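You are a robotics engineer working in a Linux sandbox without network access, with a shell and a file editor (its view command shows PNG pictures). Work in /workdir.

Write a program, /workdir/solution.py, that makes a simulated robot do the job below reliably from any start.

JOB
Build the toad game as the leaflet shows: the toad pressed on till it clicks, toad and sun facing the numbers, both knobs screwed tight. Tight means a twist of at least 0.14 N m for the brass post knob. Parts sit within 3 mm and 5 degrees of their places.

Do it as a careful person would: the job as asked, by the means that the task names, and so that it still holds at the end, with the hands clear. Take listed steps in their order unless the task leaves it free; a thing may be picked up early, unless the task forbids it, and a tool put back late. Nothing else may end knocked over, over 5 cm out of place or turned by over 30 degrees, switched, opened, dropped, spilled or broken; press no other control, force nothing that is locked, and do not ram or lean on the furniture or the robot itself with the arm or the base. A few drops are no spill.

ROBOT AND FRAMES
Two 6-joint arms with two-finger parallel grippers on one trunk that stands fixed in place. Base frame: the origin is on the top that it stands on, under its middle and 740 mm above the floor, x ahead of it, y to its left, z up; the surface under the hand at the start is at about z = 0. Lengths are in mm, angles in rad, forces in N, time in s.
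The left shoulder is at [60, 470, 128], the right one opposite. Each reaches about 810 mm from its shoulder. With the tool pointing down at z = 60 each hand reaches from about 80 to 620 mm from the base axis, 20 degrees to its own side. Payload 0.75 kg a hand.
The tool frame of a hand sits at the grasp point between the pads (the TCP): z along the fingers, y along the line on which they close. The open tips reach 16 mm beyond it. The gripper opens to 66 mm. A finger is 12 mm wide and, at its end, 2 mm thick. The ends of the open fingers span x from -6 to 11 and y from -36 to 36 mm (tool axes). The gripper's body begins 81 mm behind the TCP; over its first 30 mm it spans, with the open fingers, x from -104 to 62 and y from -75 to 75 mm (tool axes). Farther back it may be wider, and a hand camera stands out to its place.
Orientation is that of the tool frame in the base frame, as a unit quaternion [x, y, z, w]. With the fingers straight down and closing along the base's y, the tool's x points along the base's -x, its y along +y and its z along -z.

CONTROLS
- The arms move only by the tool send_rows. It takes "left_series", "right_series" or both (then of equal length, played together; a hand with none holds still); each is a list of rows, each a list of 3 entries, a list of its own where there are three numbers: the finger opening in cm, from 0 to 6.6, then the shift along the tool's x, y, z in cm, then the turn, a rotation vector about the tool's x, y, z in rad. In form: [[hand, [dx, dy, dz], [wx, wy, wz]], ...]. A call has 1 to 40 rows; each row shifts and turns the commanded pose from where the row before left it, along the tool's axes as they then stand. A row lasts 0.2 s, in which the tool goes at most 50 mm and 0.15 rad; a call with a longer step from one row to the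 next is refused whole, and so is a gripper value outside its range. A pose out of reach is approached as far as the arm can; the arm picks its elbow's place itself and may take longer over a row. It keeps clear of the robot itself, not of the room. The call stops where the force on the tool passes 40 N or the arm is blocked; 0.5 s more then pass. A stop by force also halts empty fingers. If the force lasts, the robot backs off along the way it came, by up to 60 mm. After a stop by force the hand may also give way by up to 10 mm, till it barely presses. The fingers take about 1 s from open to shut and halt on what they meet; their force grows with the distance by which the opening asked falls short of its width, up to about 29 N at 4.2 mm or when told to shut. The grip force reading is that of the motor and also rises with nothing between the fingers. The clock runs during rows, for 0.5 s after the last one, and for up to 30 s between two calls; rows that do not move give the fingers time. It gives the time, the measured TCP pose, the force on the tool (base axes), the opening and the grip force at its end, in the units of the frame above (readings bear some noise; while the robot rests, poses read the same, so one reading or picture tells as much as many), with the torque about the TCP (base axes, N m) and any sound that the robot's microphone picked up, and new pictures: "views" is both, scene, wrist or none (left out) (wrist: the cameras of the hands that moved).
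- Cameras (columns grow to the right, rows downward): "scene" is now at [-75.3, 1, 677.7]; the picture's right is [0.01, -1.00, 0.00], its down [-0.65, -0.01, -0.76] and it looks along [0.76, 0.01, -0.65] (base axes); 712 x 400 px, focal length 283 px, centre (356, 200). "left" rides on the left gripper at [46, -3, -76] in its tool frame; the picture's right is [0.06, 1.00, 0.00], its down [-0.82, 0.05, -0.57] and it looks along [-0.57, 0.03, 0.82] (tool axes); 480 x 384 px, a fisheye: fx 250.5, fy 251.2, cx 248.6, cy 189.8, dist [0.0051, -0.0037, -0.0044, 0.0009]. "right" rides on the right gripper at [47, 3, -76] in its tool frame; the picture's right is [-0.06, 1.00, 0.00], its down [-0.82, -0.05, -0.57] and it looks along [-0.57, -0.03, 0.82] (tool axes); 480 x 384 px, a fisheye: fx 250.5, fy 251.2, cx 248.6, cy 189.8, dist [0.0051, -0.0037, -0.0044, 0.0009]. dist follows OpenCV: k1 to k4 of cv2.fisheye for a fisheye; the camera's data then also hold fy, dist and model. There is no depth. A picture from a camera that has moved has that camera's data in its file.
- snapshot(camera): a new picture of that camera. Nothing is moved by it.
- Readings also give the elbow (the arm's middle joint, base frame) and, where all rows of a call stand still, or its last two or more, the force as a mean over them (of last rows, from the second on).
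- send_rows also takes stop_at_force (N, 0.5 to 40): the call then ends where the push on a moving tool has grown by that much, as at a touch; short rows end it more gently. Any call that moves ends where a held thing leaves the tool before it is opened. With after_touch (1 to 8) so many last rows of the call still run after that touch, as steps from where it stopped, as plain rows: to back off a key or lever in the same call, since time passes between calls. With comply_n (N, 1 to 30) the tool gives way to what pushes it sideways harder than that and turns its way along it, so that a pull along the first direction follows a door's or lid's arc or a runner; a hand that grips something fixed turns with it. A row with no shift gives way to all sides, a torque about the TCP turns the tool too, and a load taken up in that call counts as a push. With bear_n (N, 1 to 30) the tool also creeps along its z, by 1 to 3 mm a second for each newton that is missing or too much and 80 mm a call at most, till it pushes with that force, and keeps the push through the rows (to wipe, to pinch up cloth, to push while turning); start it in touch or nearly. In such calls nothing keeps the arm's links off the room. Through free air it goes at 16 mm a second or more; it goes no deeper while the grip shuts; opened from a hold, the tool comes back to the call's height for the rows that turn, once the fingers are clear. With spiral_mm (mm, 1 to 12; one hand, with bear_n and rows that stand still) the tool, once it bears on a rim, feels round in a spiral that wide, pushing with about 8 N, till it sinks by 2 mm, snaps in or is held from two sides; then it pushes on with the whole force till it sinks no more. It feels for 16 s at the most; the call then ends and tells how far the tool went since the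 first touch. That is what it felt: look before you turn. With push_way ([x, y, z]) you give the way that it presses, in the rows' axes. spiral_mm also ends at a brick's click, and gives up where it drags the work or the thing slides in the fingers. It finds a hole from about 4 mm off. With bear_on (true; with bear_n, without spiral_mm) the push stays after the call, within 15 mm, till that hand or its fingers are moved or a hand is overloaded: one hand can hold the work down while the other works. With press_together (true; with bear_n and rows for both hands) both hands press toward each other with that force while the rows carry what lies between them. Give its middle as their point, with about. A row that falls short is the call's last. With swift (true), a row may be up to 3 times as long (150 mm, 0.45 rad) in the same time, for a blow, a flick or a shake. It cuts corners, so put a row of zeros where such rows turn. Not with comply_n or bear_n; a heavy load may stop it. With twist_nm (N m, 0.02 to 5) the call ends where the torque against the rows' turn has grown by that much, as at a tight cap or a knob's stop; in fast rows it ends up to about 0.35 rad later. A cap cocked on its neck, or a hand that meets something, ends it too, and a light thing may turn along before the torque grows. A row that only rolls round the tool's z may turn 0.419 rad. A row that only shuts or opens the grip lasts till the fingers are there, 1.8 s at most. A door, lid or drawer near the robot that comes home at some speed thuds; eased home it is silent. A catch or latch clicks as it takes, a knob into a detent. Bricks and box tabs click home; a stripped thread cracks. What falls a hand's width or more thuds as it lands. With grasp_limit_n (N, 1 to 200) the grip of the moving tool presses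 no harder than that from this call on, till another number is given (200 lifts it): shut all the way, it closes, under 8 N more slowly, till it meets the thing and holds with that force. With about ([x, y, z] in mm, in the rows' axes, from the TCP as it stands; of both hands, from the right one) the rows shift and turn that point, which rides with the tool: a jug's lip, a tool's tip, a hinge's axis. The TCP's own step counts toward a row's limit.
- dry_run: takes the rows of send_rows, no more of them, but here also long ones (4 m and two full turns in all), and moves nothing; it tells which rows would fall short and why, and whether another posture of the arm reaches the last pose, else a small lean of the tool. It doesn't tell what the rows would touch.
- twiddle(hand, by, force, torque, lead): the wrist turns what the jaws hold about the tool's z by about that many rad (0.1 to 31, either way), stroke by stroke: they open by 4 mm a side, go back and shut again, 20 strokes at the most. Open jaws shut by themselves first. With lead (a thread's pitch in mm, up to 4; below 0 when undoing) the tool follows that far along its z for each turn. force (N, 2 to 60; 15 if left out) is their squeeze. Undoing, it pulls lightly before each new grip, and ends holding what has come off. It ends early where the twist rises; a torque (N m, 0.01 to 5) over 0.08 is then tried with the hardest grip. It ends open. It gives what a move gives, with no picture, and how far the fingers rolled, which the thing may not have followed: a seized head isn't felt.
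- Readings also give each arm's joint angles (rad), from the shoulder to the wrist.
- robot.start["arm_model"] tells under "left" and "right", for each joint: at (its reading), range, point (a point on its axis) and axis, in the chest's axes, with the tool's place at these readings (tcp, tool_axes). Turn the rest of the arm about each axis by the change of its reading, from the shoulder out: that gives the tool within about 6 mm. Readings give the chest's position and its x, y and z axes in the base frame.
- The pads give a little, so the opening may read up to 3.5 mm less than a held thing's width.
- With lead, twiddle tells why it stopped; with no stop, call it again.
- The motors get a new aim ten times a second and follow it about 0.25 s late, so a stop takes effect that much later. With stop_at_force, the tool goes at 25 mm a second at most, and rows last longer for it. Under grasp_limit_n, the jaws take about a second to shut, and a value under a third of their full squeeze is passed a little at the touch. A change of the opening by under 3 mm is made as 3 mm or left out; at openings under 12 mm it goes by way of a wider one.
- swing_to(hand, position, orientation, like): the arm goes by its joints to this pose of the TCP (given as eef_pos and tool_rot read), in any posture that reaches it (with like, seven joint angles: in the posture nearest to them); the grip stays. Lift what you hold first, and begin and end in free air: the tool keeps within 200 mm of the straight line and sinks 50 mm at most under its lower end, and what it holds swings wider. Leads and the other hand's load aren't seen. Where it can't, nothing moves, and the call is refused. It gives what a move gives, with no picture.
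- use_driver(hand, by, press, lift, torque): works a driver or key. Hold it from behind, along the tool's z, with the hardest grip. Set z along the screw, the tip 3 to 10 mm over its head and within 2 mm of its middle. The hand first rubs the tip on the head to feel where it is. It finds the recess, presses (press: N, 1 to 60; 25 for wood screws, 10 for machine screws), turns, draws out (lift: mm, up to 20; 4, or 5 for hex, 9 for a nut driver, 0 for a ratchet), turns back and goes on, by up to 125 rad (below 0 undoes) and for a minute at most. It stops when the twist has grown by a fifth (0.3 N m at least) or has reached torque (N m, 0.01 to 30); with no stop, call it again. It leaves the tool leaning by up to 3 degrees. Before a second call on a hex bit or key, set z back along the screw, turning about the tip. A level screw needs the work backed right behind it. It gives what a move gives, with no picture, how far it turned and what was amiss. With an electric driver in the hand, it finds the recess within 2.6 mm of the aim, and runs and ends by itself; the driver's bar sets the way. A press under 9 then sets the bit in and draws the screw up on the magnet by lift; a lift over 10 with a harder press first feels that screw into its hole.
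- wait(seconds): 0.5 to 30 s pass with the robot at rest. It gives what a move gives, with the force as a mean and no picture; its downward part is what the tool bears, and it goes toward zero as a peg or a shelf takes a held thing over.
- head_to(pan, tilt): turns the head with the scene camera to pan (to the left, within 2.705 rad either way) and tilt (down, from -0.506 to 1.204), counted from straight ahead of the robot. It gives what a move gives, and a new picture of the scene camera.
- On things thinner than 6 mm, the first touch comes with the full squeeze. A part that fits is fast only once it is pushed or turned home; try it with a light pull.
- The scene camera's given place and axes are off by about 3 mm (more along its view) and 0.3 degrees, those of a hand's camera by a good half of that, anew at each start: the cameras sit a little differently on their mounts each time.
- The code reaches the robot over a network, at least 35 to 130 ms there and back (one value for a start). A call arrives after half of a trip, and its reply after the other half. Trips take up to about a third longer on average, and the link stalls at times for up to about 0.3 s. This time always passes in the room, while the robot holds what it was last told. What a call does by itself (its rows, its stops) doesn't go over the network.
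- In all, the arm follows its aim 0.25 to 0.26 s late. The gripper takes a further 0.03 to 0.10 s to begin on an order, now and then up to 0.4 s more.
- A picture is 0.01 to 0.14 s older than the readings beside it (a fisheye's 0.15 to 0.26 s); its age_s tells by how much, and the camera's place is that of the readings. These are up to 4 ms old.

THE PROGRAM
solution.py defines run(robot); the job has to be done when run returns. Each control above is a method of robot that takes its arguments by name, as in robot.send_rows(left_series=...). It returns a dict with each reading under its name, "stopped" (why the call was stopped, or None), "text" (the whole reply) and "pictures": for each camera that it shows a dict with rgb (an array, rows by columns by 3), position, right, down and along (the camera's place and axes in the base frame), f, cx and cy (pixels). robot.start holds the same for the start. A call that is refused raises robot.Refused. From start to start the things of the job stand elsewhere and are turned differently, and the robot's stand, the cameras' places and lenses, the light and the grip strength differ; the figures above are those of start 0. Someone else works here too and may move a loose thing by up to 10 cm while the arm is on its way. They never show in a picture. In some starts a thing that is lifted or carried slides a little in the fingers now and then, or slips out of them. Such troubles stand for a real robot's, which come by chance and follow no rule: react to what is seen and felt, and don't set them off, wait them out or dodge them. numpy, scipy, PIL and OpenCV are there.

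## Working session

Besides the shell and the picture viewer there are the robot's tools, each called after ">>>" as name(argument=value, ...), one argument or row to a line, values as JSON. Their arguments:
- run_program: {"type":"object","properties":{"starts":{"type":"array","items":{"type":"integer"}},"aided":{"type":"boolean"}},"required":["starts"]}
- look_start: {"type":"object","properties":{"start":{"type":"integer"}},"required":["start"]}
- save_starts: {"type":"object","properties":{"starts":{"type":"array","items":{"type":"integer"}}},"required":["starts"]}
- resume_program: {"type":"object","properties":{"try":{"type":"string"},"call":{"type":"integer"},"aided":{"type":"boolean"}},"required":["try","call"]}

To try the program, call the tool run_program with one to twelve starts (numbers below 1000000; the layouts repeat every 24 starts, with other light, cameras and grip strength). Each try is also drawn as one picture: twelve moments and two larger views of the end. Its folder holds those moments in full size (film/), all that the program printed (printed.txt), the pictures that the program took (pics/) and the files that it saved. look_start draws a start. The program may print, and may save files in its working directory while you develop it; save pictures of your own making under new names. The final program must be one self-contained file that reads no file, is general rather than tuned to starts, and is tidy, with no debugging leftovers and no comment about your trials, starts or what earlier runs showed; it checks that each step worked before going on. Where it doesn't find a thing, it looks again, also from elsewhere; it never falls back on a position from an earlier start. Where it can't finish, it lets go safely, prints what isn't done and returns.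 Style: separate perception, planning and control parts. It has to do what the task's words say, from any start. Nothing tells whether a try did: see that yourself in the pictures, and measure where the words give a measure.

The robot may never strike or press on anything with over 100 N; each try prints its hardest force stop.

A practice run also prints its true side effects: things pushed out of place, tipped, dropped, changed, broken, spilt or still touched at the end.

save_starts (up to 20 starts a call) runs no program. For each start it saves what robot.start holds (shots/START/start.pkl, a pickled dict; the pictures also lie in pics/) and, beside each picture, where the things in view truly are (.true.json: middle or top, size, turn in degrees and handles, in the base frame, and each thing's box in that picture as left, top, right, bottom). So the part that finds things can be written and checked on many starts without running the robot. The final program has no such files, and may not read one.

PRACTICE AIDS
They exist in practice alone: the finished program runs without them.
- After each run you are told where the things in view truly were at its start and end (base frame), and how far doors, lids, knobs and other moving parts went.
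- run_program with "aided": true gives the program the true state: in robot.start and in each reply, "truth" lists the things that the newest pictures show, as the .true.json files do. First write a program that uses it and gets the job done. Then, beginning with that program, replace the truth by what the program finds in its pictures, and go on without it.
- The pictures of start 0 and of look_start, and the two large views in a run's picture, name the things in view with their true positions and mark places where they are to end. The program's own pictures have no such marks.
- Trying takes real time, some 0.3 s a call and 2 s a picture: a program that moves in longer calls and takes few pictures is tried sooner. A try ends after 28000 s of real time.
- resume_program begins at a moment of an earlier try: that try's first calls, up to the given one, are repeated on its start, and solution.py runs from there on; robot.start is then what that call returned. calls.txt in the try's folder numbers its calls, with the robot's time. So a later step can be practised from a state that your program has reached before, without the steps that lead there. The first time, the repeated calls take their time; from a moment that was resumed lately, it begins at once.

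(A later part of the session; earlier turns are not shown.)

```bash
cd /workdir; cut -c1-200 runs/037_start115/log.txt | tail -n +231 | grep -v "  true cabinet\|CHECKPOINT\|table \["
```

```text
[531 840 1162] ROUTE bridge left hand over 16.0 pad[28  0 12] lean20 w15 (396.5 -0.4 182.9 | -20.8 -0.4 85.5) pad[ 0  0 33] lean40 w12
[535 844 1167] sight bridge True [0.85 0.97] (330.6 265.7 -0.0 | -0.0 0.0 -134.8) 
[538 847 1170] sight bridge True [0.85 0.87] (330.6 266.7 0.0 | -0.0 -0.0 -135.1) 
[540 850 1173] fingers 0 [13.9]
[543 852 1177] sight bridge True [0.9 0.8] (332.4 265.2 28.8 | -0.3 1.1 -136.2) 
[543 852 1178] ROUTE bridge left hand over 11.2 pad[27 -1 12] lean19 w14 (396.5 -0.4 182.9 | -20.8 -0.4 85.5) pad[ 0  0 33] lean40 w12
[550 875 1207] sight bridge True [0.89 0.86] (391.9 -1.1 184.1 | -20.4 -0.9 85.2) 
[553 878 1212] sight bridge True [0.9  0.85] (392.0 -0.5 184.1 | -20.1 -1.2 85.3) 
[556 882 1218] fingers 0 [11.1]
[559 886 1223] ROUTE bridge right fit 3.2 pad[ 1  0 34] lean40 w11 (471.2 -104.3 65.9 | -0.0 -0.1 91.4) None
[562 890 1230] sight bridge True [0.89 0.68] (472.1 -107.0 89.3 | -1.0 0.5 91.6) 
[569 900 1246] sight bridge True [0.8  0.51] (472.0 -104.1 86.8 | -1.3 0.4 91.4) 
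[569 900 1247] observed 3 x -1.5..-1.4 y -0.8..-0.5 z 20.1..20.9 (-1.11 0.37 0.67 | 0.51 0.52 -1.19) [0.95 0.92]
[576 907 1258] watch x -0.0..0.0 y -0.3..0.0 z 13.3..13.4 | x 0.1..0.2 y 0.1..0.5 z 13.8..14.2 [0.82 0.64]
[577 910 1262] lowered (-4.22 -0.33 -3.14 | 0.40 -0.39 0.08) [-0.7 -3.4  6.7]
[581 912 1270] watch x 1.4..1.5 y -0.9..-0.5 z 6.9..7.4 | x -0.4..-0.4 y -0.2..-0.0 z 6.5..7.9 [0.8  0.65]
[587 917 1280] watch x -0.1..-0.1 y -0.4..-0.4 z 12.2..12.3 | x -0.7..-0.7 y 0.2..0.3 z 11.8..12.0 [0.77 0.61]
[588 919 1283] lowered (-0.26 0.12 0.58 | 0.10 -0.10 -0.04) [-0.2 -1.4  4.9]
[592 922 1291] watch x 0.6..0.7 y 0.0..0.1 z 1.7..1.8 | x -0.7..-0.5 y -0.2..0.4 z 0.5..1.5 [0.78 0.63]
[593 923 1295] lowered (-2.92 0.14 -1.05 | 0.24 -0.73 0.23) [-3.5 -1.8  8.8]
[593 923 1295] INSERTED bridge x 1.9..2.0 y -0.1..0.3 z -0.1..0.7
[599 928 1303] watch x 1.9..2.0 y -0.1..0.3 z -0.1..0.7 | x 0.0..0.3 y -0.6..0.4 z -0.9..1.0 [0.88 0.7 ]
[599 928 1304] sight bridge True [0.88 0.7 ] (472.4 -102.4 66.0 | -0.2 1.9 90.1) x -0.1..0.2 y -0.6..0.4 z -1.2..1.1
[599 928 1304]   true bridge [467.0, -103.0, 84.0] 91.0 0 [66.0, 103.0] believed (472.2 -102.5 66.1 | 0.0 -0.0 91.0) [ 472. -102.   84.]
[599 928 1304]   true bridge [464.0, 36.0, 84.0] 91.0 0 [66.0, 103.0] believed (469.9 37.6 66.1 | 0.0 -0.0 91.0) [470.  38.  84.]
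[599 928 1304] ===== build_in sun board
[600 928 1306] ROUTE sun board left fit 2.5 pad[ 0  0 94] lean30 w6 (326.2 -36.2 66.0 | -0.0 -0.0 91.4) None
[604 938 1314] sight sun board True [0.97 0.74] (409.5 267.1 5.0 | -0.0 0.0 90.1) 
[607 940 1317] sight sun board True [0.97 0.81] (409.0 266.4 5.0 | -0.0 0.0 89.7) 
[611 945 1322] fingers 0 [5.0]
[614 947 1326] sight sun board True [0.94 0.79] (413.3 265.1 30.8 | -0.0 0.7 89.6) 
[614 947 1326] ROUTE sun board left fit 2.3 pad[ 0 -1 96] lean30 w5 (323.5 -37.3 66.0 | -0.0 -0.0 91.0) None
[617 953 1334] sight sun board True [0.91 0.79] (321.7 -33.2 112.1 | -0.6 -1.1 90.4) 
[624 965 1353] in hand (-0.70 -0.92 -0.77 | 0.07 0.09 0.08)
[624 965 1354] sight sun board True [0.85 0.86] (320.4 -32.8 113.6 | -0.5 -1.8 90.5) 
[624 965 1354] observed 3 x 5.2..5.4 y 2.1..4.8 z 43.8..51.3 (0.13 0.90 -0.57 | -0.00 -0.39 0.29) [0.9  0.92]
[631 973 1366] watch x 1.5..1.6 y 0.6..1.4 z 40.7..42.7 | x 2.0..2.0 y 1.1..1.8 z 42.7..43.4 [0.81 0.89]
[638 978 1376] watch x -0.2..-0.1 y 0.5..1.3 z 41.7..41.9 | x 0.1..0.2 y 0.0..1.0 z 41.6..41.9 [0.72 0.86]
[645 984 1386] watch x 0.7..0.7 y -0.6..-0.4 z 43.6..44.3 | x 1.1..1.1 y -2.4..-1.8 z 44.3..44.6 [0.71 0.88]
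[646 987 1390] lowered (3.36 0.13 -3.84 | 0.07 0.46 0.25) [0.3 0.7 4.6]
[650 989 1398] watch x -1.8..-1.8 y -0.6..0.2 z 37.1..39.0 | x -1.2..-1.2 y 0.2..0.3 z 37.2..38.3 [0.77 0.87]
[658 996 1408] watch x -0.6..-0.6 y -0.4..-0.2 z 42.7..43.0 | x -0.8..-0.8 y -0.4..-0.0 z 43.4..44.7 [0.68 0.88]
[659 998 1412] lowered (0.30 -2.80 -2.57 | -0.13 0.18 -0.82) [0.5 1.4 9.9]
[663 1000 1419] watch x 0.7..0.8 y -3.2..-0.6 z 35.0..35.8 | x -1.7..-1.6 y 0.1..0.4 z 31.8..38.9 [0.73 0.88]
[671 1007 1431] watch x 1.5..1.6 y -0.5..0.2 z 43.3..43.6 | x 0.3..0.4 y -2.5..-1.0 z 42.1..44.7 [0.65 0.87]
[678 1012 1441] watch x 2.6..2.6 y -2.6..-2.1 z 41.9..42.9 | x 2.8..2.9 y -3.6..-2.7 z 42.4..43.4 [0.67 0.88]
[685 1018 1451] watch x 0.4..0.4 y 0.5..0.6 z 42.5..42.9 | x 0.3..0.3 y -0.1..0.5 z 43.8..44.5 [0.72 0.88]
[686 1021 1455] lowered (2.80 0.88 -3.08 | 0.13 0.32 0.23) [ 4.2 -8.1  2.9]
[690 1024 1462] watch x -0.6..-0.6 y 0.2..0.8 z 36.4..37.7 | x 0.1..0.1 y 0.4..0.9 z 36.5..37.4 [0.7  0.88]
[698 1030 1474] watch x -2.1..-2.1 y -2.3..-2.1 z 45.6..47.8 | x -1.9..-1.9 y -2.2..-1.9 z 45.0..47.6 [0.68 0.88]
[705 1036 1484] watch x 0.4..0.5 y -2.0..-0.4 z 40.6..40.8 | x 0.7..0.8 y -2.6..-0.2 z 41.0..41.2 [0.69 0.89]
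[712 1041 1494] watch x -0.5..-0.5 y 0.7..0.9 z 43.2..43.4 | x -0.3..-0.3 y 0.5..0.7 z 43.4..43.7 [0.73 0.88]
[713 1044 1498] lowered (2.09 0.23 -4.47 | 0.17 0.54 -0.21) [ 4.5 -7.   3.4]
[717 1047 1505] watch x -1.6..-1.5 y -0.4..0.7 z 36.9..39.1 | x -1.4..-1.3 y 0.2..0.7 z 37.3..38.5 [0.7  0.88]
[724 1052 1515] watch x 0.6..0.6 y 0.9..1.0 z 42.6..43.1 | x 0.7..0.7 y 0.6..0.9 z 43.3..43.5 [0.7  0.89]
[725 1055 1519] lowered (0.55 0.41 -1.29 | 0.16 0.12 -0.22) [ 6.3 -8.9  2. ]
[729 1057 1526] watch x 0.3..0.4 y 0.6..1.6 z 34.2..34.7 | x 0.6..0.6 y 1.2..1.2 z 34.2..34.7 [0.68 0.88]
[730 1060 1532] lowered (2.13 0.57 -1.39 | -0.03 0.60 0.01) [-0.8  4.  11. ]
[730 1060 1532] INSERTED sun board x -2.3..-2.3 y 0.6..0.7 z -1.4..1.0
[736 1065 1543] watch x -2.3..-2.3 y 0.6..0.7 z -1.4..1.0 | x -0.5..-0.5 y -0.1..0.0 z -1.0..-0.3 [0.92 0.9 ]
[736 1065 1544] sight sun board True [0.92 0.9 ] (324.7 -38.4 65.4 | -0.1 -0.2 91.2) x -0.4..-0.4 y -0.1..0.0 z -1.0..-0.2
[736 1065 1544]   true sun board [321.0, -39.0, 119.0] 91.0 0 [66.0, 172.0] believed (324.6 -38.0 66.0 | 0.0 0.0 91.2) [325. -38. 119.]
[736 1065 1544] ===== build_in side board
[737 1065 1547] ROUTE side board left fit 1.0 pad[ 0  0 42] lean15 w6 (420.3 86.8 66.0 | -0.0 0.0 -178.3) None
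[737 1065 1547] ROUTE side board left hand over 10.0 pad[76  0 28] lean30 w6 (399.6 -90.6 174.8 | -20.8 -0.4 85.5) pad[ 0  0 42] lean15 w6
[737 1065 1547] ROUTE side board left fit 1.0 pad[ 0  0 42] lean15 w6 (420.3 86.8 66.0 | -0.0 0.0 -178.3) None
[737 1065 1547] ROUTE side board left hand over 10.1 pad[76  0 28] lean30 w6 (399.6 -90.6 174.8 | -20.8 -0.4 85.5) pad[ 0  0 42] lean15 w6
[737 1065 1547] ROUTE side board left fit 1.0 pad[ 0  0 42] lean15 w6 (420.3 86.8 66.0 | -0.0 0.0 -178.3) None
[741 1073 1553] sight side board True [0.94 0.85] (455.2 266.0 5.0 | -0.0 0.0 89.9) 
[744 1076 1557] sight side board True [0.91 0.93] (455.0 266.6 5.0 | 0.0 0.0 89.1) 
[748 1080 1561] fingers 0 [5.2]
[751 1083 1566] sight side board True [0.95 0.74] (460.6 264.7 32.3 | -0.5 0.0 89.0) 
[751 1083 1566] ROUTE side board left fit 0.9 pad[ 0 -1 44] lean15 w5 (420.3 86.8 66.0 | 0.0 0.0 -178.3) None
[755 1094 1580] sight side board True [0.88 0.73] (418.2 88.8 120.3 | -1.2 -1.3 -178.0) 
[761 1104 1595] in hand (0.85 -2.40 -1.11 | 0.29 -0.29 -0.04)
[761 1104 1596] sight side board True [0.83 0.91] (417.4 88.6 122.2 | -0.9 0.5 -177.9) 
[761 1104 1596] observed 3 x 2.7..2.8 y -2.8..-0.1 z 55.4..57.0 (1.43 1.06 -0.40 | 0.90 0.25 0.32) [0.93 0.78]
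[768 1112 1607] watch x 0.1..0.2 y 0.6..2.0 z 43.9..44.5 | x 0.0..0.1 y -0.2..1.5 z 43.1..43.5 [0.62 0.77]
[775 1119 1616] watch x -1.5..-1.5 y -0.7..-0.6 z 43.7..43.7 | x -2.5..-2.5 y -1.4..-1.1 z 43.7..44.1 [0.62 0.76]
[782 1125 1627] watch x 0.6..0.6 y 0.4..1.0 z 44.2..44.3 | x 0.1..0.2 y -0.4..1.4 z 43.9..44.5 [0.62 0.78]
[783 1129 1632] lowered (0.52 -0.44 -0.02 | 0.23 -0.27 0.09) [ 6.6 -9.4  1.3]
[787 1131 1640] in hand (1.00 -1.99 -0.95 | -0.17 -0.19 0.08)
[787 1131 1641] sight side board True [0.89 0.85] (420.6 86.7 99.4 | 2.5 0.2 -179.3) 
[787 1131 1641] watch x -0.3..-0.3 y -0.7..-0.6 z 32.7..33.6 | x -0.4..-0.3 y -0.5..1.0 z 33.0..33.8 [0.89 0.85]
[788 1135 1649] lowered (-0.49 0.85 -2.88 | -0.27 0.18 0.17) [-1.4 -1.2  8.4]
[788 1135 1649] INSERTED side board x 1.0..1.1 y 0.7..1.4 z -0.1..0.5
[794 1140 1657] watch x 1.0..1.1 y 0.7..1.4 z -0.1..0.5 | x 0.2..0.2 y -0.6..-0.5 z -0.9..-0.5 [0.93 0.9 ]
[794 1140 1658] sight side board True [0.92 0.9 ] (420.4 86.1 65.4 | 0.4 0.4 -178.9) x 0.1..0.2 y 0.6..1.2 z -1.3..0.2
[794 1140 1658]   true side board [416.0, 86.0, 93.0] -179.0 0 [66.0, 120.0] believed (420.5 87.0 66.0 | 0.0 -0.0 -178.7) [420.  87.  93.]
[794 1140 1658]   true side board [499.0, 265.0, 32.0] 90.0 0 [5.0, 59.0] believed (503.1 266.1 5.0 | -0.0 -0.0 90.0) [503. 266.  32.]
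[794 1140 1658] ===== build_in side board
[795 1140 1660] ROUTE side board left hand over 10.0 pad[76  0 28] lean30 w6 (399.6 -90.6 174.8 | -20.8 -0.4 85.5) pad[ 0  0 42] lean15 w6
[800 1155 1668] sight side board True [0.94 1.  ] (502.6 266.8 5.0 | 0.0 0.0 89.8) 
[803 1158 1670] sight side board True [0.94 1.  ] (501.7 266.9 5.0 | 0.0 0.0 89.7) 
[805 1161 1672] fingers 0 [4.9]
[808 1164 1675] sight side board True [0.94 1.  ] (501.6 266.6 30.1 | -0.2 -0.9 89.1) 
[808 1164 1675] ROUTE side board left hand over 8.5 pad[77 -1 26] lean31 w5 (399.6 -90.6 174.8 | -20.8 -0.4 85.5) pad[ 0  0 42] lean15 w6
[814 1182 1697] sight side board True [0.95 0.84] (399.2 -90.2 174.1 | -20.5 -0.7 85.4) 
[817 1185 1701] sight side board True [0.93 0.74] (399.7 -90.8 173.8 | -20.8 -0.3 85.4) 
[821 1190 1707] fingers 0 [5.2]
[824 1194 1711] ROUTE side board right fit 0.6 pad[ 0  0 44] lean15 w5 (426.6 -157.6 66.0 | 0.0 -0.0 1.4) None
[828 1206 1723] sight side board True [0.85 0.82] (426.9 -156.1 121.5 | 0.6 0.7 0.9) 
[835 1215 1735] in hand (-0.40 -1.59 -1.04 | 0.54 -0.00 -0.04)
[835 1215 1735] sight side board True [0.86 0.9 ] (425.7 -154.7 120.7 | 0.0 1.1 0.6) 
[835 1215 1735] observed 3 x -0.2..-0.1 y 0.7..2.2 z 52.8..56.5 (1.27 -0.58 -0.25 | -0.74 -0.98 -0.34) [0.92 0.76]
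[842 1224 1745] sight side board True [0.76 0.74] (425.8 -153.7 111.3 | 0.2 -0.1 1.0) 
[842 1224 1745] watch x -0.4..-0.3 y 1.2..1.6 z 43.9..44.2 | x -0.1..-0.0 y 2.0..2.2 z 45.2..45.4 [0.76 0.74]
[849 1230 1752] watch x -0.7..-0.7 y 1.1..1.2 z 43.0..43.1 | x 0.5..0.5 y 0.4..0.6 z 42.8..43.4 [0.77 0.82]
[850 1233 1755] lowered (0.92 -0.85 -0.87 | 0.02 -0.02 -0.17) [0.7 0.8 2. ]
[854 1235 1759] watch x 0.6..0.6 y 0.6..1.1 z 34.1..34.1 | x 0.8..0.8 y -0.4..-0.3 z 31.8..33.8 [0.89 0.74]
[855 1238 1762] lowered (1.52 -1.04 -2.30 | -0.10 0.23 0.03) [ 0.7  0.3 10.9]
[855 1238 1762] INSERTED side board x 1.0..1.0 y 0.8..1.0 z -0.2..0.5
[861 1242 1767] watch x 1.0..1.0 y 0.8..1.0 z -0.2..0.5 | x 1.1..1.1 y -0.2..0.3 z -0.5..-0.4 [0.95 0.97]
[861 1242 1768] sight side board True [0.94 0.97] (427.7 -156.7 65.4 | -0.8 0.1 0.7) x 1.0..1.1 y -1.1..-0.3 z -0.8..-0.4
[861 1242 1768]   true side board [416.0, 86.0, 93.0] -179.0 0 [66.0, 120.0] believed (422.4 87.8 66.0 | -0.0 0.1 -178.9) [422.  88.  93.]
[861 1242 1768]   true side board [423.0, -157.0, 93.0] 1.0 0 [66.0, 120.0] believed (426.6 -156.0 66.0 | 0.0 0.0 1.0) [ 427. -156.   93.]
[861 1242 1768] ===== build_in knob
[862 1242 1780] ROUTE knob right hand over 31.7 pad[-2 -2 12] lean0 w25 (393.6 5.9 193.8 | -44.7 -20.4 129.1) pad[0 0 5] lean90 w25
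[862 1242 1780] ROUTE knob right fit 3.4 pad[-2 -2 12] lean0 w25 (325.8 -161.6 106.0 | -0.0 -0.0 31.5) None
[862 1242 1781] ROUTE knob left fit 2.2 pad[ 1 -3 12] lean0 w25 (319.3 87.5 106.0 | 0.0 -0.0 -28.5) None
[862 1242 1794] ROUTE knob left hand over 30.8 pad[ 0  3 13] lean20 w25 (393.0 -4.9 192.8 | -15.4 36.0 96.5) pad[0 0 5] lean90 w25
[862 1242 1795] ROUTE knob left fit 2.2 pad[ 1 -3 12] lean0 w25 (319.3 87.5 106.0 | 0.0 -0.0 -28.5) None
[866 1280 1817] sight knob True [0.85 0.96] (321.2 147.7 0.0 | -0.0 0.0 135.2) 
[869 1282 1819] sight knob True [0.83 0.96] (321.9 147.6 0.0 | 0.0 0.0 135.1) 
[873 1287 1823] fingers 0 [25.9]
[876 1289 1826] sight knob True [0.83 0.86] (322.2 146.7 26.1 | -0.0 -0.0 135.2) 
[876 1289 1826] ROUTE knob left fit 0.9 pad[ 2 -3  9] lean0 w26 (319.3 84.6 106.0 | 0.0 0.0 -133.9) None
[879 1296 1835] sight knob True [0.86 0.92] (317.5 86.4 133.9 | -0.1 0.7 -133.4) 
[886 1306 1852] in hand (0.82 0.56 0.74 | -1.76 -0.03 0.32)
[886 1306 1853] sight knob True [0.65 0.87] (319.4 85.8 134.1 | -0.8 1.5 -132.3) 
[886 1306 1853] observed 3 x 1.5..1.7 y -0.8..-0.7 z 28.1..28.1 (0.33 1.49 -2.41 | -0.57 -1.19 -1.03) [0.89 0.91]
[893 1315 1867] watch x -0.7..-0.7 y -0.1..-0.1 z 15.0..15.0 | x -0.7..-0.6 y 0.8..0.9 z 12.7..12.7 [0.54 0.89]
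[894 1317 1871] lowered (-0.23 0.20 -2.28 | 0.24 -0.13 -0.26) [0.8 0.4 7.2]
[898 1319 1878] watch x -0.2..-0.2 y 0.2..0.2 z 7.3..7.3 | x -0.5..-0.4 y 0.4..0.5 z 7.0..7.0 [0.81 0.92]
[899 1321 1882] lowered (-0.66 0.38 -3.76 | 0.06 -0.37 -0.31) [ 5.4 -7.1  2.4]
[899 1321 1882] INSERTED knob x -0.6..-0.6 y 0.5..0.6 z 6.8..6.8
[908 1337 1902] fingers 0 [25.3]
[913 1346 1918] stroke False 6.6 False
[913 1346 1918]   true knob [609.0, -408.0, 14.0] 88.0 0 [5.0, 24.0] believed (615.7 -409.6 5.0 | -0.0 0.0 -0.3) [ 616. -410.   14.]
[913 1346 1918]   true knob [316.0, 88.0, 120.0] -163.0 0 [111.0, 130.0] believed (320.5 88.6 112.6 | -0.0 -0.0 -133.8) [320.  89. 122.]
[919 1353 1925] fingers 0 [25.5]
[924 1361 1941] stroke False 6.3 False
[924 1361 1941]   true knob [609.0, -408.0, 14.0] 88.0 0 [5.0, 24.0] believed (615.7 -409.6 5.0 | -0.0 0.0 -0.3) [ 616. -410.   14.]
[924 1361 1941]   true knob [316.0, 88.0, 120.0] -78.0 0 [110.0, 129.0] believed (320.5 88.4 112.3 | -0.0 -0.0 -133.7) [320.  88. 122.]
[930 1368 1948] fingers 0 [24.6]
[934 1376 1961] stroke False 5.4 False
[934 1376 1961]   true knob [609.0, -408.0, 14.0] 88.0 0 [5.0, 24.0] believed (615.7 -409.6 5.0 | -0.0 0.0 -0.3) [ 616. -410.   14.]
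[934 1376 1961]   true knob [316.0, 88.0, 119.0] 13.0 0 [110.0, 128.0] believed (320.6 88.4 111.4 | -0.0 -0.0 -133.8) [321.  88. 121.]
[939 1382 1967] fingers 0 [25.5]
[943 1389 1981] stroke False 4.9 False
[943 1389 1981]   true knob [609.0, -408.0, 14.0] 88.0 0 [5.0, 24.0] believed (615.7 -409.6 5.0 | -0.0 0.0 -0.3) [ 616. -410.   14.]
[943 1389 1981]   true knob [316.0, 88.0, 118.0] 104.0 0 [109.0, 127.0] believed (320.6 88.6 110.9 | 0.0 -0.0 -133.8) [321.  89. 120.]
[949 1396 1986] fingers 0 [25.5]
[953 1404 2000] stroke False 3.9 False
[953 1404 2000]   true knob [609.0, -408.0, 14.0] 88.0 0 [5.0, 24.0] believed (615.7 -409.6 5.0 | -0.0 0.0 -0.3) [ 616. -410.   14.]
[953 1404 2000]   true knob [316.0, 88.0, 117.0] -163.0 0 [108.0, 127.0] believed (320.5 88.6 109.9 | -0.0 -0.0 -133.8) [321.  89. 119.]
[959 1411 2006] fingers 0 [24.4]
[963 1422 2028] stroke False 3.0 False
[963 1422 2028]   true knob [609.0, -408.0, 14.0] 88.0 0 [5.0, 24.0] believed (615.7 -409.6 5.0 | -0.0 0.0 -0.3) [ 616. -410.   14.]
[963 1422 2028]   true knob [316.0, 88.0, 117.0] -78.0 0 [107.0, 126.0] believed (320.7 88.4 109.0 | -0.0 -0.0 -133.8) [321.  88. 118.]
[968 1428 2033] fingers 0 [25.3]
[972 1439 2057] stroke False 2.4 False
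[972 1439 2057]   true knob [609.0, -408.0, 14.0] 88.0 0 [5.0, 24.0] believed (615.7 -409.6 5.0 | -0.0 0.0 -0.3) [ 616. -410.   14.]
[972 1439 2057]   true knob [316.0, 88.0, 116.0] 14.0 0 [107.0, 125.0] believed (320.4 88.5 108.4 | 0.0 -0.0 -133.8) [320.  89. 118.]
[977 1445 2064] fingers 0 [25.6]
[979 1451 2080] REPLY send_rows stopped in row 22 (left hand): the torque grew by the amount asked; the commanded pose is now the measured one | ["left joints allow a turn about the tool's z of: [2.61
[984 1455 2090] tighten True 0.23
[986 1457 2095] stroke True 1.2 False
[986 1457 2095]   true knob [609.0, -408.0, 14.0] 88.0 0 [5.0, 24.0] believed (615.7 -409.6 5.0 | -0.0 0.0 -0.3) [ 616. -410.   14.]
[986 1457 2095]   true knob [316.0, 88.0, 115.0] -153.0 0 [106.0, 125.0] believed (320.5 88.6 107.2 | -0.0 -0.0 -133.8) [321.  89. 116.]
[992 1463 2102] fingers 0 [24.2]
[994 1465 2107] REPLY send_rows stopped in row 3 (left hand): the torque grew by the amount asked; the commanded pose is now the measured one | ["left joints allow a turn about the tool's z of: [5.585
[998 1468 2114] tighten True 0.29
[1000 1470 2119] stroke True 1.1 True
[1000 1470 2119]   true knob [609.0, -408.0, 14.0] 88.0 0 [5.0, 24.0] believed (615.7 -409.6 5.0 | -0.0 0.0 -0.3) [ 616. -410.   14.]
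[1000 1470 2119]   true knob [316.0, 88.0, 115.0] -159.0 0 [106.0, 125.0] believed (320.4 88.3 107.1 | -0.0 -0.0 -133.8) [320.  88. 116.]
[1003 1474 2121] ===== build_in knob
[1005 1475 2124] ROUTE knob right fit 3.5 pad[-2 -2 12] lean0 w25 (325.0 -160.4 106.0 | -0.0 -0.0 31.2) None
[1009 1482 2130] sight knob True [0.84 0.91] (614.6 -407.9 5.0 | -0.0 0.0 -0.3) 
[1012 1484 2134] sight knob True [0.83 0.92] (614.7 -407.8 5.0 | 0.0 -0.0 -0.2) 
[1016 1489 2137] fingers 0 [25.9]
[1019 1491 2142] sight knob True [0.87 0.93] (615.8 -407.4 24.3 | 0.5 0.4 -0.1) 
[1019 1491 2142] ROUTE knob right fit 0.8 pad[-3 -2 10] lean1 w26 (325.0 -160.4 106.0 | 0.0 0.0 -13.8) None
[1022 1497 2150] sight knob True [0.86 0.96] (325.9 -160.3 131.8 | -1.7 0.6 -13.5) 
[1029 1506 2167] in hand (0.10 0.27 1.65 | -0.70 0.73 0.05)
[1029 1506 2167] sight knob True [0.82 0.92] (323.3 -159.5 131.2 | -3.4 -0.9 -13.9) 
[1029 1506 2167] observed 3 x 0.5..0.7 y 0.4..1.0 z 25.2..25.2 (-0.49 0.03 -0.72 | 2.36 0.13 0.72) [0.86 0.83]
[1036 1514 2180] watch x -0.6..-0.6 y 0.1..0.2 z 15.4..15.4 | x -0.5..-0.2 y -0.6..-0.5 z 14.2..14.2 [0.75 0.93]
[1037 1517 2184] lowered (0.19 -0.60 -2.18 | -0.23 -0.45 -0.16) [4.3 4.8 1.4]
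[1041 1519 2192] watch x 0.3..0.3 y -0.6..-0.5 z 7.2..7.2 | x -0.2..-0.2 y -0.4..-0.3 z 7.5..7.5 [0.77 0.95]
[1042 1521 2196] lowered (-0.16 -0.09 -4.23 | -0.24 -0.76 0.17) [ 0.8  0.5 15.6]
[1042 1521 2196] INSERTED knob x 0.2..0.2 y -0.1..0.0 z 7.3..7.3
[1052 1539 2218] fingers 0 [25.2]
[1057 1547 2237] stroke False 7.5 False
[1057 1547 2237]   true knob [321.0, -161.0, 120.0] 73.0 0 [111.0, 130.0] believed (324.0 -161.2 113.5 | -0.0 0.0 -13.8) [ 324. -161.  123.]
[1057 1547 2237]   true knob [316.0, 88.0, 115.0] -159.0 0 [106.0, 125.0] believed (318.7 87.7 106.0 | -0.0 -0.0 -133.8) [319.  88. 115.]
[1063 1554 2245] fingers 0 [24.9]
[1068 1562 2262] stroke False 6.5 False
[1068 1562 2262]   true knob [321.0, -161.0, 120.0] 164.0 0 [110.0, 129.0] believed (324.1 -161.2 112.5 | -0.0 0.0 -13.7) [ 324. -161.  122.]
[1068 1562 2262]   true knob [316.0, 88.0, 115.0] -159.0 0 [106.0, 125.0] believed (318.2 87.8 106.0 | -0.0 0.0 -133.7) [318.  88. 115.]
[1074 1569 2270] fingers 0 [25.3]
[1079 1576 2287] stroke False 5.6 False
[1079 1576 2287]   true knob [321.0, -161.0, 119.0] -105.0 0 [110.0, 128.0] believed (324.2 -161.4 111.6 | 0.0 0.0 -13.7) [ 324. -161.  121.]
[1079 1576 2287]   true knob [316.0, 88.0, 115.0] -159.0 0 [106.0, 125.0] believed (318.5 87.7 106.0 | -0.0 0.0 -133.7) [319.  88. 115.]
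[1085 1583 2295] fingers 0 [25.1]
[1089 1590 2312] stroke False 4.8 False
[1089 1590 2312]   true knob [321.0, -161.0, 118.0] -14.0 0 [109.0, 127.0] believed (324.2 -161.1 110.8 | 0.0 0.0 -13.7) [ 324. -161.  120.]
[1089 1590 2312]   true knob [316.0, 88.0, 115.0] -159.0 0 [106.0, 125.0] believed (318.7 87.9 106.0 | -0.0 0.0 -133.7) [319.  88. 115.]
[1095 1597 2320] fingers 0 [24.6]
[1099 1604 2336] stroke False 4.3 False
[1099 1604 2336]   true knob [321.0, -161.0, 117.0] 73.0 0 [108.0, 127.0] believed (325.1 -161.1 110.3 | -0.0 0.0 -13.6) [ 325. -161.  120.]
[1099 1604 2336]   true knob [316.0, 88.0, 115.0] -159.0 0 [106.0, 125.0] believed (318.7 87.9 106.0 | -0.0 0.0 -133.6) [319.  88. 115.]
[1105 1611 2344] fingers 0 [25.3]
[1109 1617 2361] stroke False 3.4 False
[1109 1617 2361]   true knob [321.0, -161.0, 117.0] 165.0 0 [107.0, 126.0] believed (324.4 -161.2 109.4 | 0.0 0.0 -13.7) [ 324. -161.  119.]
[1109 1617 2361]   true knob [316.0, 88.0, 115.0] -159.0 0 [106.0, 125.0] believed (318.5 87.8 106.0 | -0.0 0.0 -133.7) [319.  88. 115.]
[1114 1624 2369] fingers 0 [25.1]
[1118 1635 2399] stroke False 2.7 False
[1118 1635 2399]   true knob [320.0, -161.0, 116.0] -102.0 0 [107.0, 125.0] believed (324.3 -161.4 108.7 | -0.0 0.0 -13.7) [ 324. -161.  118.]
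[1118 1635 2399]   true knob [316.0, 88.0, 115.0] -159.0 0 [106.0, 125.0] believed (318.7 87.7 106.0 | -0.0 0.0 -133.7) [319.  88. 115.]
[1124 1642 2407] fingers 0 [24.1]
[1126 1648 2422] REPLY send_rows stopped in row 22 (right hand): the torque grew by the amount asked; the commanded pose is now the measured one | ["right joints allow a turn about the tool's z of: [2
[1131 1652 2432] tighten True 0.23
[1133 1653 2435] stroke True 1.9 False
[1133 1653 2435]   true knob [320.0, -161.0, 115.0] 84.0 0 [106.0, 125.0] believed (323.6 -161.4 107.9 | -0.0 0.0 -13.9) [ 324. -161.  117.]
[1133 1653 2435]   true knob [316.0, 88.0, 115.0] -159.0 0 [106.0, 125.0] believed (318.6 87.6 106.0 | -0.0 0.0 -133.9) [319.  88. 115.]
[1139 1660 2443] fingers 0 [24.2]
[1141 1662 2448] REPLY send_rows stopped in row 3 (right hand): the torque grew by the amount asked; the commanded pose is now the measured one | ["right joints allow a turn about the tool's z of: [5.
[1145 1665 2456] tighten True 0.26
[1147 1666 2459] stroke True 1.4 True
[1147 1666 2459]   true knob [320.0, -161.0, 115.0] 80.0 0 [106.0, 125.0] believed (323.3 -161.5 107.4 | 0.0 0.0 -14.0) [ 323. -162.  117.]
[1147 1666 2459]   true knob [316.0, 88.0, 115.0] -159.0 0 [106.0, 125.0] believed (318.6 87.5 106.0 | -0.0 0.0 -134.0) [319.  88. 115.]
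[1150 1670 2461] ===== clear_hands ()
[1151 1677 2465] PRINT open {} calls 1151 t 1677 real 2465
```

```bash
cd /workdir; cut -c1-200 runs/037_start97/log.txt | grep -v "CHECKPOINT\|table \[\|sight .* True\|lowered\|fingers 0\| watch " | tail -n +22
```

```text
[44 123 160]   true bridge [635.0, 195.0, 23.0] 90.0 0 [5.0, 42.0] believed (629.7 196.9 5.0 | 0.0 0.0 -89.6) [630. 197.  23.]
[44 123 160] ===== set_cabinet ()
[45 123 169] pull 17 (475.0 -43.2 0.0 | 0.0 0.0 -33.4) goal (430.0 -43.2 0.0 | 0.0 0.0 90.0) crowd 4 ['(-121.9 -98.0 94.5 | 180.0 20.0 180.0)', '(125.0 -98.0 94.0 | 180.0 0.0 180.0)']
[59 159 201] find_near cabinet True (483.5 -47.2 0.0 | 0.0 0.0 -36.1) [0.87 0.77]
[59 159 202] pull 24 (484.0 -47.2 0.0 | 0.0 0.0 54.5) goal (430.0 -43.2 0.0 | 0.0 0.0 90.0) crowd 1 ['(-122.0 100.1 94.3 | 180.0 35.0 90.0)', '(-119.0 -98.0 94.0 | 180.0 0.0 180.0)']
[69 181 228] REPLY send_rows stopped in row 30 (right hand): the held thing left the tool; the commanded pose is now the measured one | ["left joints allow a turn about the tool's z of: [3.84, -2.269]
[73 185 234] find_near cabinet True (482.1 -65.8 0.0 | 0.0 0.0 43.9) [0.82 0.78]
[73 185 235] pull 18 (430.0 -43.2 0.0 | 0.0 0.0 90.0) goal (430.0 -43.2 0.0 | 0.0 0.0 90.0) crowd 1 ['(122.0 97.9 94.5 | 180.0 20.0 90.0)', '(-119.0 98.0 94.0 | 180.0 0.0 180.0)']
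[89 209 259] find_near cabinet True (435.9 -48.7 0.0 | 0.0 0.0 88.1) [0.9 0.8]
[89 209 259] ===== build_in divider
[90 209 261] ROUTE divider left fit 3.3 pad[ 0  0 34] lean30 w6 (437.4 -13.5 10.0 | 0.0 0.0 178.1) None
[90 209 261] ROUTE divider left hand over 10.0 pad[45  0 34] lean45 w6 (400.7 7.4 181.0 | -33.2 -10.0 109.6) pad[ 0  0 34] lean15 w6
[90 209 261] ROUTE divider left fit 3.6 pad[ 0  0 34] lean30 w6 (437.4 -13.5 10.0 | 0.0 0.0 178.1) None
[90 209 261] ROUTE divider left hand over 10.2 pad[45  0 34] lean45 w6 (400.7 7.4 181.0 | -33.2 -10.0 109.6) pad[ 0  0 34] lean15 w6
[90 209 262] ROUTE divider left fit 3.3 pad[ 0  0 34] lean30 w6 (437.4 -13.5 10.0 | 0.0 0.0 178.1) None
[102 226 277] ROUTE divider left fit 3.0 pad[-1  0 33] lean29 w5 (437.4 -13.5 10.0 | 0.0 0.0 178.1) None
[114 256 321] in hand (0.01 -0.87 -0.37 | -0.01 0.04 -0.04)
[114 256 322] observed 3 x -1.5..-1.4 y -0.0..0.3 z 63.0..64.9 (1.42 -0.20 -0.20 | 1.68 0.16 1.03) [0.8  0.86]
[146 287 371] INSERTED divider x -0.5..-0.5 y 0.8..0.9 z 1.4..2.6
[152 291 379]   true cabinet [444.0, -50.0, 59.0] 88.0 0 [0.0, 117.0] believed (434.6 -48.8 0.0 | -0.0 -0.0 87.6) [435. -49.  58.]
[152 291 379]   true divider [444.0, -15.0, 33.0] 178.0 0 [10.0, 56.0] believed (436.0 -13.8 10.0 | -0.0 0.0 177.6) [436. -14.  33.]
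[152 291 379]   true divider [582.0, 255.0, 28.0] 90.0 0 [5.0, 51.0] believed (574.5 254.6 5.0 | 0.0 -0.0 89.4) [575. 255.  28.]
[152 291 379] ===== build_in divider
[153 291 381] ROUTE divider left hand over 10.2 pad[45  0 34] lean45 w6 (400.7 7.4 181.0 | -33.2 -10.0 109.6) pad[ 0  0 34] lean15 w6
[166 310 397] ROUTE divider left hand over 8.7 pad[49  0 33] lean45 w5 (400.7 7.4 181.0 | -33.2 -10.0 109.6) pad[ 0  0 34] lean15 w6
[181 338 434] ROUTE divider right fit 0.7 pad[ 0  0 34] lean15 w5 (433.9 -85.0 10.0 | 0.0 -0.0 -2.5) None
[192 359 463] observed 3 x 0.7..0.9 y -1.5..-0.3 z 55.6..61.0 (-1.70 0.12 1.64 | -0.16 2.32 0.39) [0.81 0.88]
[229 391 522] INSERTED divider x 0.0..0.1 y 0.7..1.0 z 0.6..0.8
[235 396 529]   true cabinet [444.0, -50.0, 59.0] 88.0 0 [0.0, 117.0] believed (435.8 -48.9 0.0 | -0.0 0.0 88.1) [436. -49.  58.]
[235 396 529]   true divider [444.0, -15.0, 33.0] 178.0 0 [10.0, 56.0] believed (436.9 -14.2 10.2 | 0.0 -0.0 178.2) [437. -14.  33.]
[235 396 529]   true divider [442.0, -85.0, 33.0] -2.0 0 [10.0, 56.0] believed (434.7 -83.8 10.0 | -0.0 -0.0 -1.9) [435. -84.  33.]
[235 396 529] ===== build_in deck
[236 396 532] ROUTE deck right fit 1.0 pad[ 0 30 17] lean15 w14 (436.5 -49.1 58.0 | -0.0 0.0 88.1) None
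[251 420 558] ROUTE deck right fit 0.9 pad[ 0 30 19] lean15 w14 (436.5 -49.1 58.0 | 0.0 0.0 88.1) None
[261 443 596] observed 3 x -0.0..1.9 y -0.6..1.9 z 54.6..60.8 (0.37 0.10 0.56 | -0.21 0.08 0.01) [0.8  0.73]
[359 523 737] INSERTED deck x 0.6..1.1 y -0.8..-0.1 z 0.2..1.0
[365 528 745]   true cabinet [444.0, -50.0, 59.0] 88.0 0 [0.0, 117.0] believed (435.6 -49.0 -0.0 | 0.0 -0.0 88.3) [436. -49.  58.]
[365 528 745]   true deck [444.0, -50.0, 75.0] 88.0 0 [58.0, 92.0] believed (435.6 -49.0 58.0 | 0.0 -0.0 88.3) [436. -49.  75.]
[365 528 745] ===== ferry knob
[366 528 752] ROUTE knob right rest 14.3 pad[ 2  1 13] lean30 w25 (370.0 45.0 66.0 | 0.0 0.0 -90.0) None
[380 550 777] ROUTE knob right rest 12.1 pad[ 3  2 13] lean31 w24 (370.0 45.0 66.0 | 0.0 0.0 60.0) None
[383 559 791] in hand (-0.03 0.05 -0.03 | -0.02 -0.04 -0.14)
[389 568 802] ROUTE knob left fit 2.9 pad[ 1 -3 12] lean0 w25 (340.0 79.2 106.0 | -0.0 0.0 -2.1) None
[404 590 828] ROUTE knob left fit 0.8 pad[ 1 -2  9] lean2 w24 (340.6 78.8 106.0 | -0.0 0.0 58.1) None
[413 602 846] ===== build_in toad
[415 603 848] ROUTE toad right fit 3.2 pad[ 0  0 14] lean10 w45 (407.3 -48.0 66.0 | 0.0 -0.0 88.1) None
[429 620 868] in hand (0.16 0.60 0.34 | 2.58 -0.51 1.97)
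[429 620 868] ROUTE toad right fit 3.4 pad[ 0  1 10] lean12 w41 (404.4 -49.3 66.0 | 0.0 0.0 89.6) None
[432 626 878] in hand (-0.08 0.04 0.02 | 0.14 0.49 -1.95)
[439 638 901] in hand (0.88 -0.31 -2.37 | -3.34 -0.74 4.02)
[439 638 901] observed 3 x -3.4..-1.5 y 5.2..6.9 z 23.9..25.2 (0.33 0.11 0.12 | 1.18 1.47 3.37) [0.88 0.92]
[465 665 949] INSERTED toad x 1.1..1.2 y -0.8..-0.7 z 1.6..2.2
[471 669 958]   true cabinet [444.0, -50.0, 59.0] 88.0 0 [0.0, 117.0] believed (434.2 -48.4 -0.0 | 0.0 -0.0 88.2) [434. -48.  58.]
[471 669 958]   true toad [418.0, -49.0, 96.0] 88.0 0 [67.0, 124.0] believed (404.7 -47.1 66.1 | -0.2 -0.1 88.2) [408. -47.  94.]
[480 681 974] REPLY send_rows None | ["right joints allow a turn about the tool's z of: [1.92, -4.014]", 'heard: snap']
[482 683 978] REPLY send_rows stopped in row 3 (right hand): the held thing left the tool; the commanded pose is now the measured one | ["right joints allow a turn about the tool's z of: [1.92, -4.014
[482 683 978] PRINT Trouble: the right hand met something.
[498 701 1004] ===== build_in wheel
[500 702 1006] ROUTE wheel right fit 4.5 pad[ 0  0 13] lean20 w22 (481.5 -49.1 72.8 | 0.0 -0.0 88.0) None
[514 718 1025] in hand (-0.06 -0.06 -0.05 | -0.39 0.06 0.24)
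[514 718 1025] ROUTE wheel right fit 2.3 pad[ 1  0 12] lean19 w20 (481.4 -49.3 72.8 | 0.0 -0.0 -92.0) None
[517 724 1034] in hand (0.02 0.06 0.02 | 0.42 0.07 -0.31)
[523 731 1048] in hand (1.44 -0.06 -0.59 | -0.03 -0.42 -0.54)
[523 731 1049] observed 3 x 2.7..2.7 y -0.8..0.2 z 35.5..36.3 (-0.31 0.14 -1.34 | 0.20 -0.38 -0.23) [0.88 0.93]
[550 759 1096] INSERTED wheel x 1.1..1.1 y 0.8..1.1 z 0.9..1.3
[556 763 1108]   true cabinet [444.0, -50.0, 59.0] 88.0 0 [0.0, 117.0] believed (434.3 -50.5 0.0 | -0.0 -0.0 88.2) [434. -51.  58.]
[556 763 1108]   true wheel [490.0, -52.0, 84.0] 88.0 11 [71.0, 97.0] believed (478.7 -52.6 73.6 | -10.2 -0.2 -92.0) [481. -53.  84.]
[556 763 1108] ===== build_in bridge
[557 763 1111] ROUTE bridge left fit 6.9 pad[ 0  0 33] lean31 w12 (482.8 19.8 66.0 | 0.0 0.0 88.2) None
[557 763 1112] ROUTE bridge left hand over 30.5 pad[ 0  0 33] lean31 w12 (392.6 -4.1 182.3 | 9.2 -12.3 -94.5) pad[28  0  8] lean40 w15
[557 763 1112] ROUTE bridge left fit 4.5 pad[ 0  0 33] lean21 w12 (482.8 19.8 66.0 | 0.0 0.0 88.2) None
[557 763 1113] ROUTE bridge left hand over 18.9 pad[ 0  0 33] lean50 w12 (395.3 3.3 182.8 | 17.2 10.2 -87.5) pad[28  0 12] lean20 w15
[557 763 1113] ROUTE bridge left fit 4.5 pad[ 0  0 33] lean21 w12 (482.8 19.8 66.0 | 0.0 0.0 88.2) None
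[569 784 1134] ROUTE bridge left fit 2.5 pad[ 1  1 30] lean19 w10 (482.7 19.6 66.0 | 0.0 -0.0 -91.8) None
[579 797 1158] in hand (-1.32 -0.03 -0.11 | -0.27 0.72 -0.02)
[579 797 1159] observed 3 x 1.0..1.2 y -3.8..-2.9 z 23.6..24.7 (0.75 0.56 -4.07 | 2.25 0.75 -0.45) [0.86 0.94]
[598 818 1199] INSERTED bridge x 0.3..0.4 y 0.4..0.7 z -1.1..-0.8
[604 823 1208]   true cabinet [444.0, -50.0, 59.0] 88.0 0 [0.0, 117.0] believed (433.9 -47.7 0.0 | -0.0 0.0 88.0) [434. -48.  58.]
[604 823 1208]   true bridge [688.0, 287.0, 18.0] 79.0 0 [0.0, 37.0] believed (682.4 289.6 2.5 | -1.6 1.0 -101.2) [683. 289.  21.]
[604 823 1208]   true bridge [492.0, 20.0, 84.0] 88.0 0 [66.0, 103.0] believed (482.4 21.4 66.1 | -0.1 0.1 -91.9) [482.  21.  84.]
[604 823 1208] ===== build_in bridge
[605 823 1211] ROUTE bridge left hand over 19.0 pad[-29  -3  10] lean45 w15 (390.0 0.0 181.7 | 0.0 0.0 -150.0) pad[ 0  0 33] lean33 w12
[619 841 1231] ROUTE bridge left hand over 14.6 pad[-30  -3  15] lean45 w14 (395.3 -86.7 182.8 | 17.2 10.2 -87.5) pad[ 0  0 33] lean31 w12
[635 877 1282] ROUTE bridge right fit 2.6 pad[ 0  1 35] lean31 w11 (478.8 -119.0 66.1 | -0.0 -0.0 87.7) None
[646 904 1324] in hand (-0.42 0.20 -2.09 | -0.22 -1.67 0.78)
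[646 904 1324] observed 3 x 0.4..0.5 y 5.3..6.0 z 21.7..22.7 (0.02 0.92 -1.06 | 1.01 0.85 -0.10) [0.87 0.94]
[666 926 1362] INSERTED bridge x -0.0..0.0 y -0.4..-0.3 z -0.3..0.2
[672 930 1371]   true cabinet [444.0, -50.0, 59.0] 88.0 0 [0.0, 117.0] believed (435.4 -46.2 0.0 | -0.0 -0.0 87.7) [435. -46.  58.]
[672 930 1371]   true bridge [487.0, -121.0, 84.0] -92.0 0 [66.0, 103.0] believed (478.3 -117.6 66.2 | -0.1 -0.1 87.6) [ 478. -118.   84.]
[672 930 1371]   true bridge [492.0, 20.0, 84.0] 88.0 0 [66.0, 103.0] believed (484.1 22.2 66.3 | 0.1 0.1 -92.6) [484.  22.  85.]
[672 930 1371] ===== build_in sun board
[673 930 1374] ROUTE sun board left fit 2.8 pad[ 0  0 94] lean30 w6 (338.2 -44.0 66.0 | 0.0 -0.0 88.1) None
[686 952 1395] ROUTE sun board left fit 2.5 pad[ 0  0 93] lean29 w5 (338.3 -44.0 66.0 | 0.0 0.0 88.4) None
[697 972 1426] in hand (-0.29 -0.43 0.01 | 0.21 0.03 -0.00)
[697 972 1427] observed 3 x 1.0..1.0 y 7.5..7.8 z 47.3..48.4 (-1.41 0.05 0.29 | -0.39 0.09 -0.27) [0.86 0.91]
[710 989 1457] INSERTED sun board x 0.2..0.2 y 0.1..1.0 z -1.5..-0.9
[716 993 1469]   true cabinet [444.0, -50.0, 59.0] 88.0 0 [0.0, 117.0] believed (437.0 -47.6 0.0 | 0.0 -0.0 87.8) [437. -48.  58.]
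[716 993 1469]   true sun board [345.0, -47.0, 119.0] 88.0 0 [66.0, 172.0] believed (338.0 -43.9 66.0 | 0.0 -0.0 87.8) [338. -44. 119.]
[716 993 1469] ===== build_in side board
[717 993 1472] ROUTE side board left fit 1.3 pad[ 0  0 42] lean15 w6 (439.8 74.4 66.0 | -0.0 0.0 178.1) None
[717 993 1472] ROUTE side board left hand over 9.8 pad[76  0 28] lean30 w6 (399.6 -90.6 174.8 | -20.8 -0.4 85.5) pad[ 0  0 42] lean15 w6
[717 993 1472] ROUTE side board left fit 1.3 pad[ 0  0 42] lean15 w6 (439.8 74.4 66.0 | -0.0 0.0 178.1) None
[717 993 1472] ROUTE side board left hand over 9.8 pad[76  0 28] lean30 w6 (399.6 -90.6 174.8 | -20.8 -0.4 85.5) pad[ 0  0 42] lean15 w6
[717 993 1472] ROUTE side board left fit 1.3 pad[ 0  0 42] lean15 w6 (439.8 74.4 66.0 | -0.0 0.0 178.1) None
[731 1011 1491] ROUTE side board left fit 1.3 pad[ 2  0 42] lean15 w5 (439.8 74.4 66.0 | 0.0 0.0 178.1) None
[741 1030 1523] in hand (0.20 -0.85 -0.86 | 1.09 -0.02 -0.08)
[741 1030 1524] observed 3 x 3.3..3.4 y -2.3..-2.3 z 52.4..53.9 (0.46 -0.17 0.56 | 3.78 -0.38 0.55) [0.88 0.65]
[768 1061 1582] INSERTED side board x -1.7..-1.7 y 0.8..1.2 z 0.6..0.9
[774 1065 1591]   true cabinet [444.0, -50.0, 59.0] 88.0 0 [0.0, 117.0] believed (436.0 -47.2 -0.0 | 0.0 0.0 87.7) [436. -47.  58.]
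[774 1065 1591]   true side board [449.0, 71.0, 93.0] 178.0 0 [66.0, 120.0] believed (440.9 74.7 66.0 | 0.0 -0.0 177.7) [441.  75.  93.]
[774 1065 1591]   true side board [489.0, 255.0, 32.0] 90.0 0 [5.0, 59.0] believed (483.5 258.0 5.0 | -0.0 0.0 89.7) [484. 258.  32.]
[774 1065 1591] ===== build_in side board
[775 1065 1593] ROUTE side board left hand over 9.8 pad[76  0 28] lean30 w6 (399.6 -90.6 174.8 | -20.8 -0.4 85.5) pad[ 0  0 42] lean15 w6
[789 1090 1610] ROUTE side board left hand over 8.5 pad[77  0 29] lean32 w5 (399.6 -90.6 174.8 | -20.8 -0.4 85.5) pad[ 0  0 42] lean15 w6
[805 1117 1642] ROUTE side board right fit 0.6 pad[ 1  0 40] lean15 w5 (431.5 -170.4 66.0 | 0.0 -0.0 -2.1) None
[816 1140 1669] in hand (-0.41 -1.40 -0.77 | -0.01 -0.26 -0.02)
[816 1140 1670] observed 3 x 0.5..0.6 y 1.0..1.8 z 54.6..57.8 (1.59 -0.10 -1.07 | -0.62 -0.60 -0.18) [0.85 0.75]
[823 1148 1681] in hand (-0.29 0.04 -0.64 | 0.01 -0.09 -0.00)
[861 1186 1739] INSERTED side board x 1.2..1.2 y -0.3..0.3 z -0.5..0.1
[867 1191 1746]   true cabinet [444.0, -50.0, 59.0] 88.0 0 [0.0, 117.0] believed (436.8 -49.2 -0.0 | 0.0 -0.0 87.8) [437. -49.  58.]
[867 1191 1746]   true side board [449.0, 71.0, 93.0] 178.0 0 [66.0, 120.0] believed (441.5 72.6 66.0 | -0.0 0.1 177.9) [441.  73.  93.]
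[867 1191 1746]   true side board [440.0, -171.0, 93.0] -2.0 0 [66.0, 120.0] believed (432.1 -171.1 66.0 | 0.0 0.0 -2.2) [ 432. -171.   93.]
[867 1191 1746] ===== build_in knob
[868 1191 1760] ROUTE knob right rest 28.8 pad[ 1 -3 13] lean20 w25 (440.0 0.0 66.0 | 0.0 0.0 -105.0) None
[868 1191 1760] ROUTE knob right fit 1.6 pad[ 1 -3 12] lean0 w25 (330.8 -169.3 106.0 | -0.0 -0.0 27.9) None
[868 1191 1760] ROUTE knob left fit 2.3 pad[ 3  2 12] lean0 w25 (339.8 79.7 106.0 | 0.0 -0.0 -32.1) None
[868 1191 1772] ROUTE knob left rest 29.0 pad[-2  2 13] lean30 w25 (440.0 0.0 66.0 | 0.0 0.0 105.0) None
[868 1191 1772] ROUTE knob right fit 1.6 pad[ 1 -3 12] lean0 w25 (330.8 -169.3 106.0 | -0.0 -0.0 27.9) None
[881 1232 1800] ROUTE knob right fit 0.4 pad[ 1 -5 13] lean1 w24 (330.7 -166.6 106.0 | 0.0 0.0 -77.2) None
[890 1244 1819] in hand (-0.32 0.80 -0.22 | -1.43 -0.45 0.36)
[890 1244 1820] observed 3 x -2.0..-1.8 y -0.5..-0.1 z 29.1..29.1 (-0.81 -0.09 -0.94 | 1.20 1.52 0.12) [0.81 0.71]
[903 1259 1850] INSERTED knob x 0.1..0.2 y 0.0..0.1 z 7.7..7.7
[910 1274 1881] PRINT Trouble: the knob is not on its stud.
[919 1285 1893] search knob True (326.4 -185.0 110.5 | -0.0 8.5 92.6) [0.8  0.95]
[919 1285 1905] ROUTE knob right rest 27.7 pad[ 3 -1 13] lean30 w25 (422.5 2.5 66.0 | 0.0 0.0 -90.0) None
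[919 1285 1906] ROUTE knob right fit 0.9 pad[-3  2 10] lean0 w25 (326.6 -183.3 106.0 | 0.0 -0.0 28.6) None
[919 1285 1906] ROUTE knob left fit 2.4 pad[-2  3 12] lean0 w25 (332.7 65.8 106.0 | 0.0 0.0 -31.4) None
[919 1285 1918] ROUTE knob left rest 29.4 pad[ 0  3 13] lean20 w25 (422.5 2.5 66.0 | 0.0 0.0 105.0) None
[919 1285 1918] ROUTE knob right fit 0.9 pad[-3  2 10] lean0 w25 (326.6 -183.3 106.0 | 0.0 -0.0 28.6) None
[933 1329 1955] ROUTE knob right fit 1.0 pad[-4  2  9] lean2 w25 (329.7 -179.3 106.0 | -0.0 0.0 74.3) None
[942 1341 1987] in hand (0.47 -0.40 -2.79 | -0.95 -2.48 0.28)
[942 1341 1988] observed 3 x 1.8..2.2 y 0.6..0.9 z 9.3..9.3 (-1.18 0.05 -0.96 | 1.46 6.60 -0.26) [0.76 0.69]
[995 1394 2131] INSERTED knob x -2.4..-2.4 y -1.0..-1.0 z 7.0..7.0
[1002 1407 2158] PRINT Trouble: the knob is not on its stud.
[1007 1412 2165] PRINT Trouble: there is no way to slide the cabinet to its place.
[1008 1412 2170] PRINT Trouble: there is no way to slide the cabinet to its place.
[1008 1412 2170] PRINT Stopped there were too many troubles with one step
[1008 1412 2170] ===== clear_hands ()
[1009 1424 2177] PRINT open {'knob': 2} calls 1009 t 1424 real 2177
```

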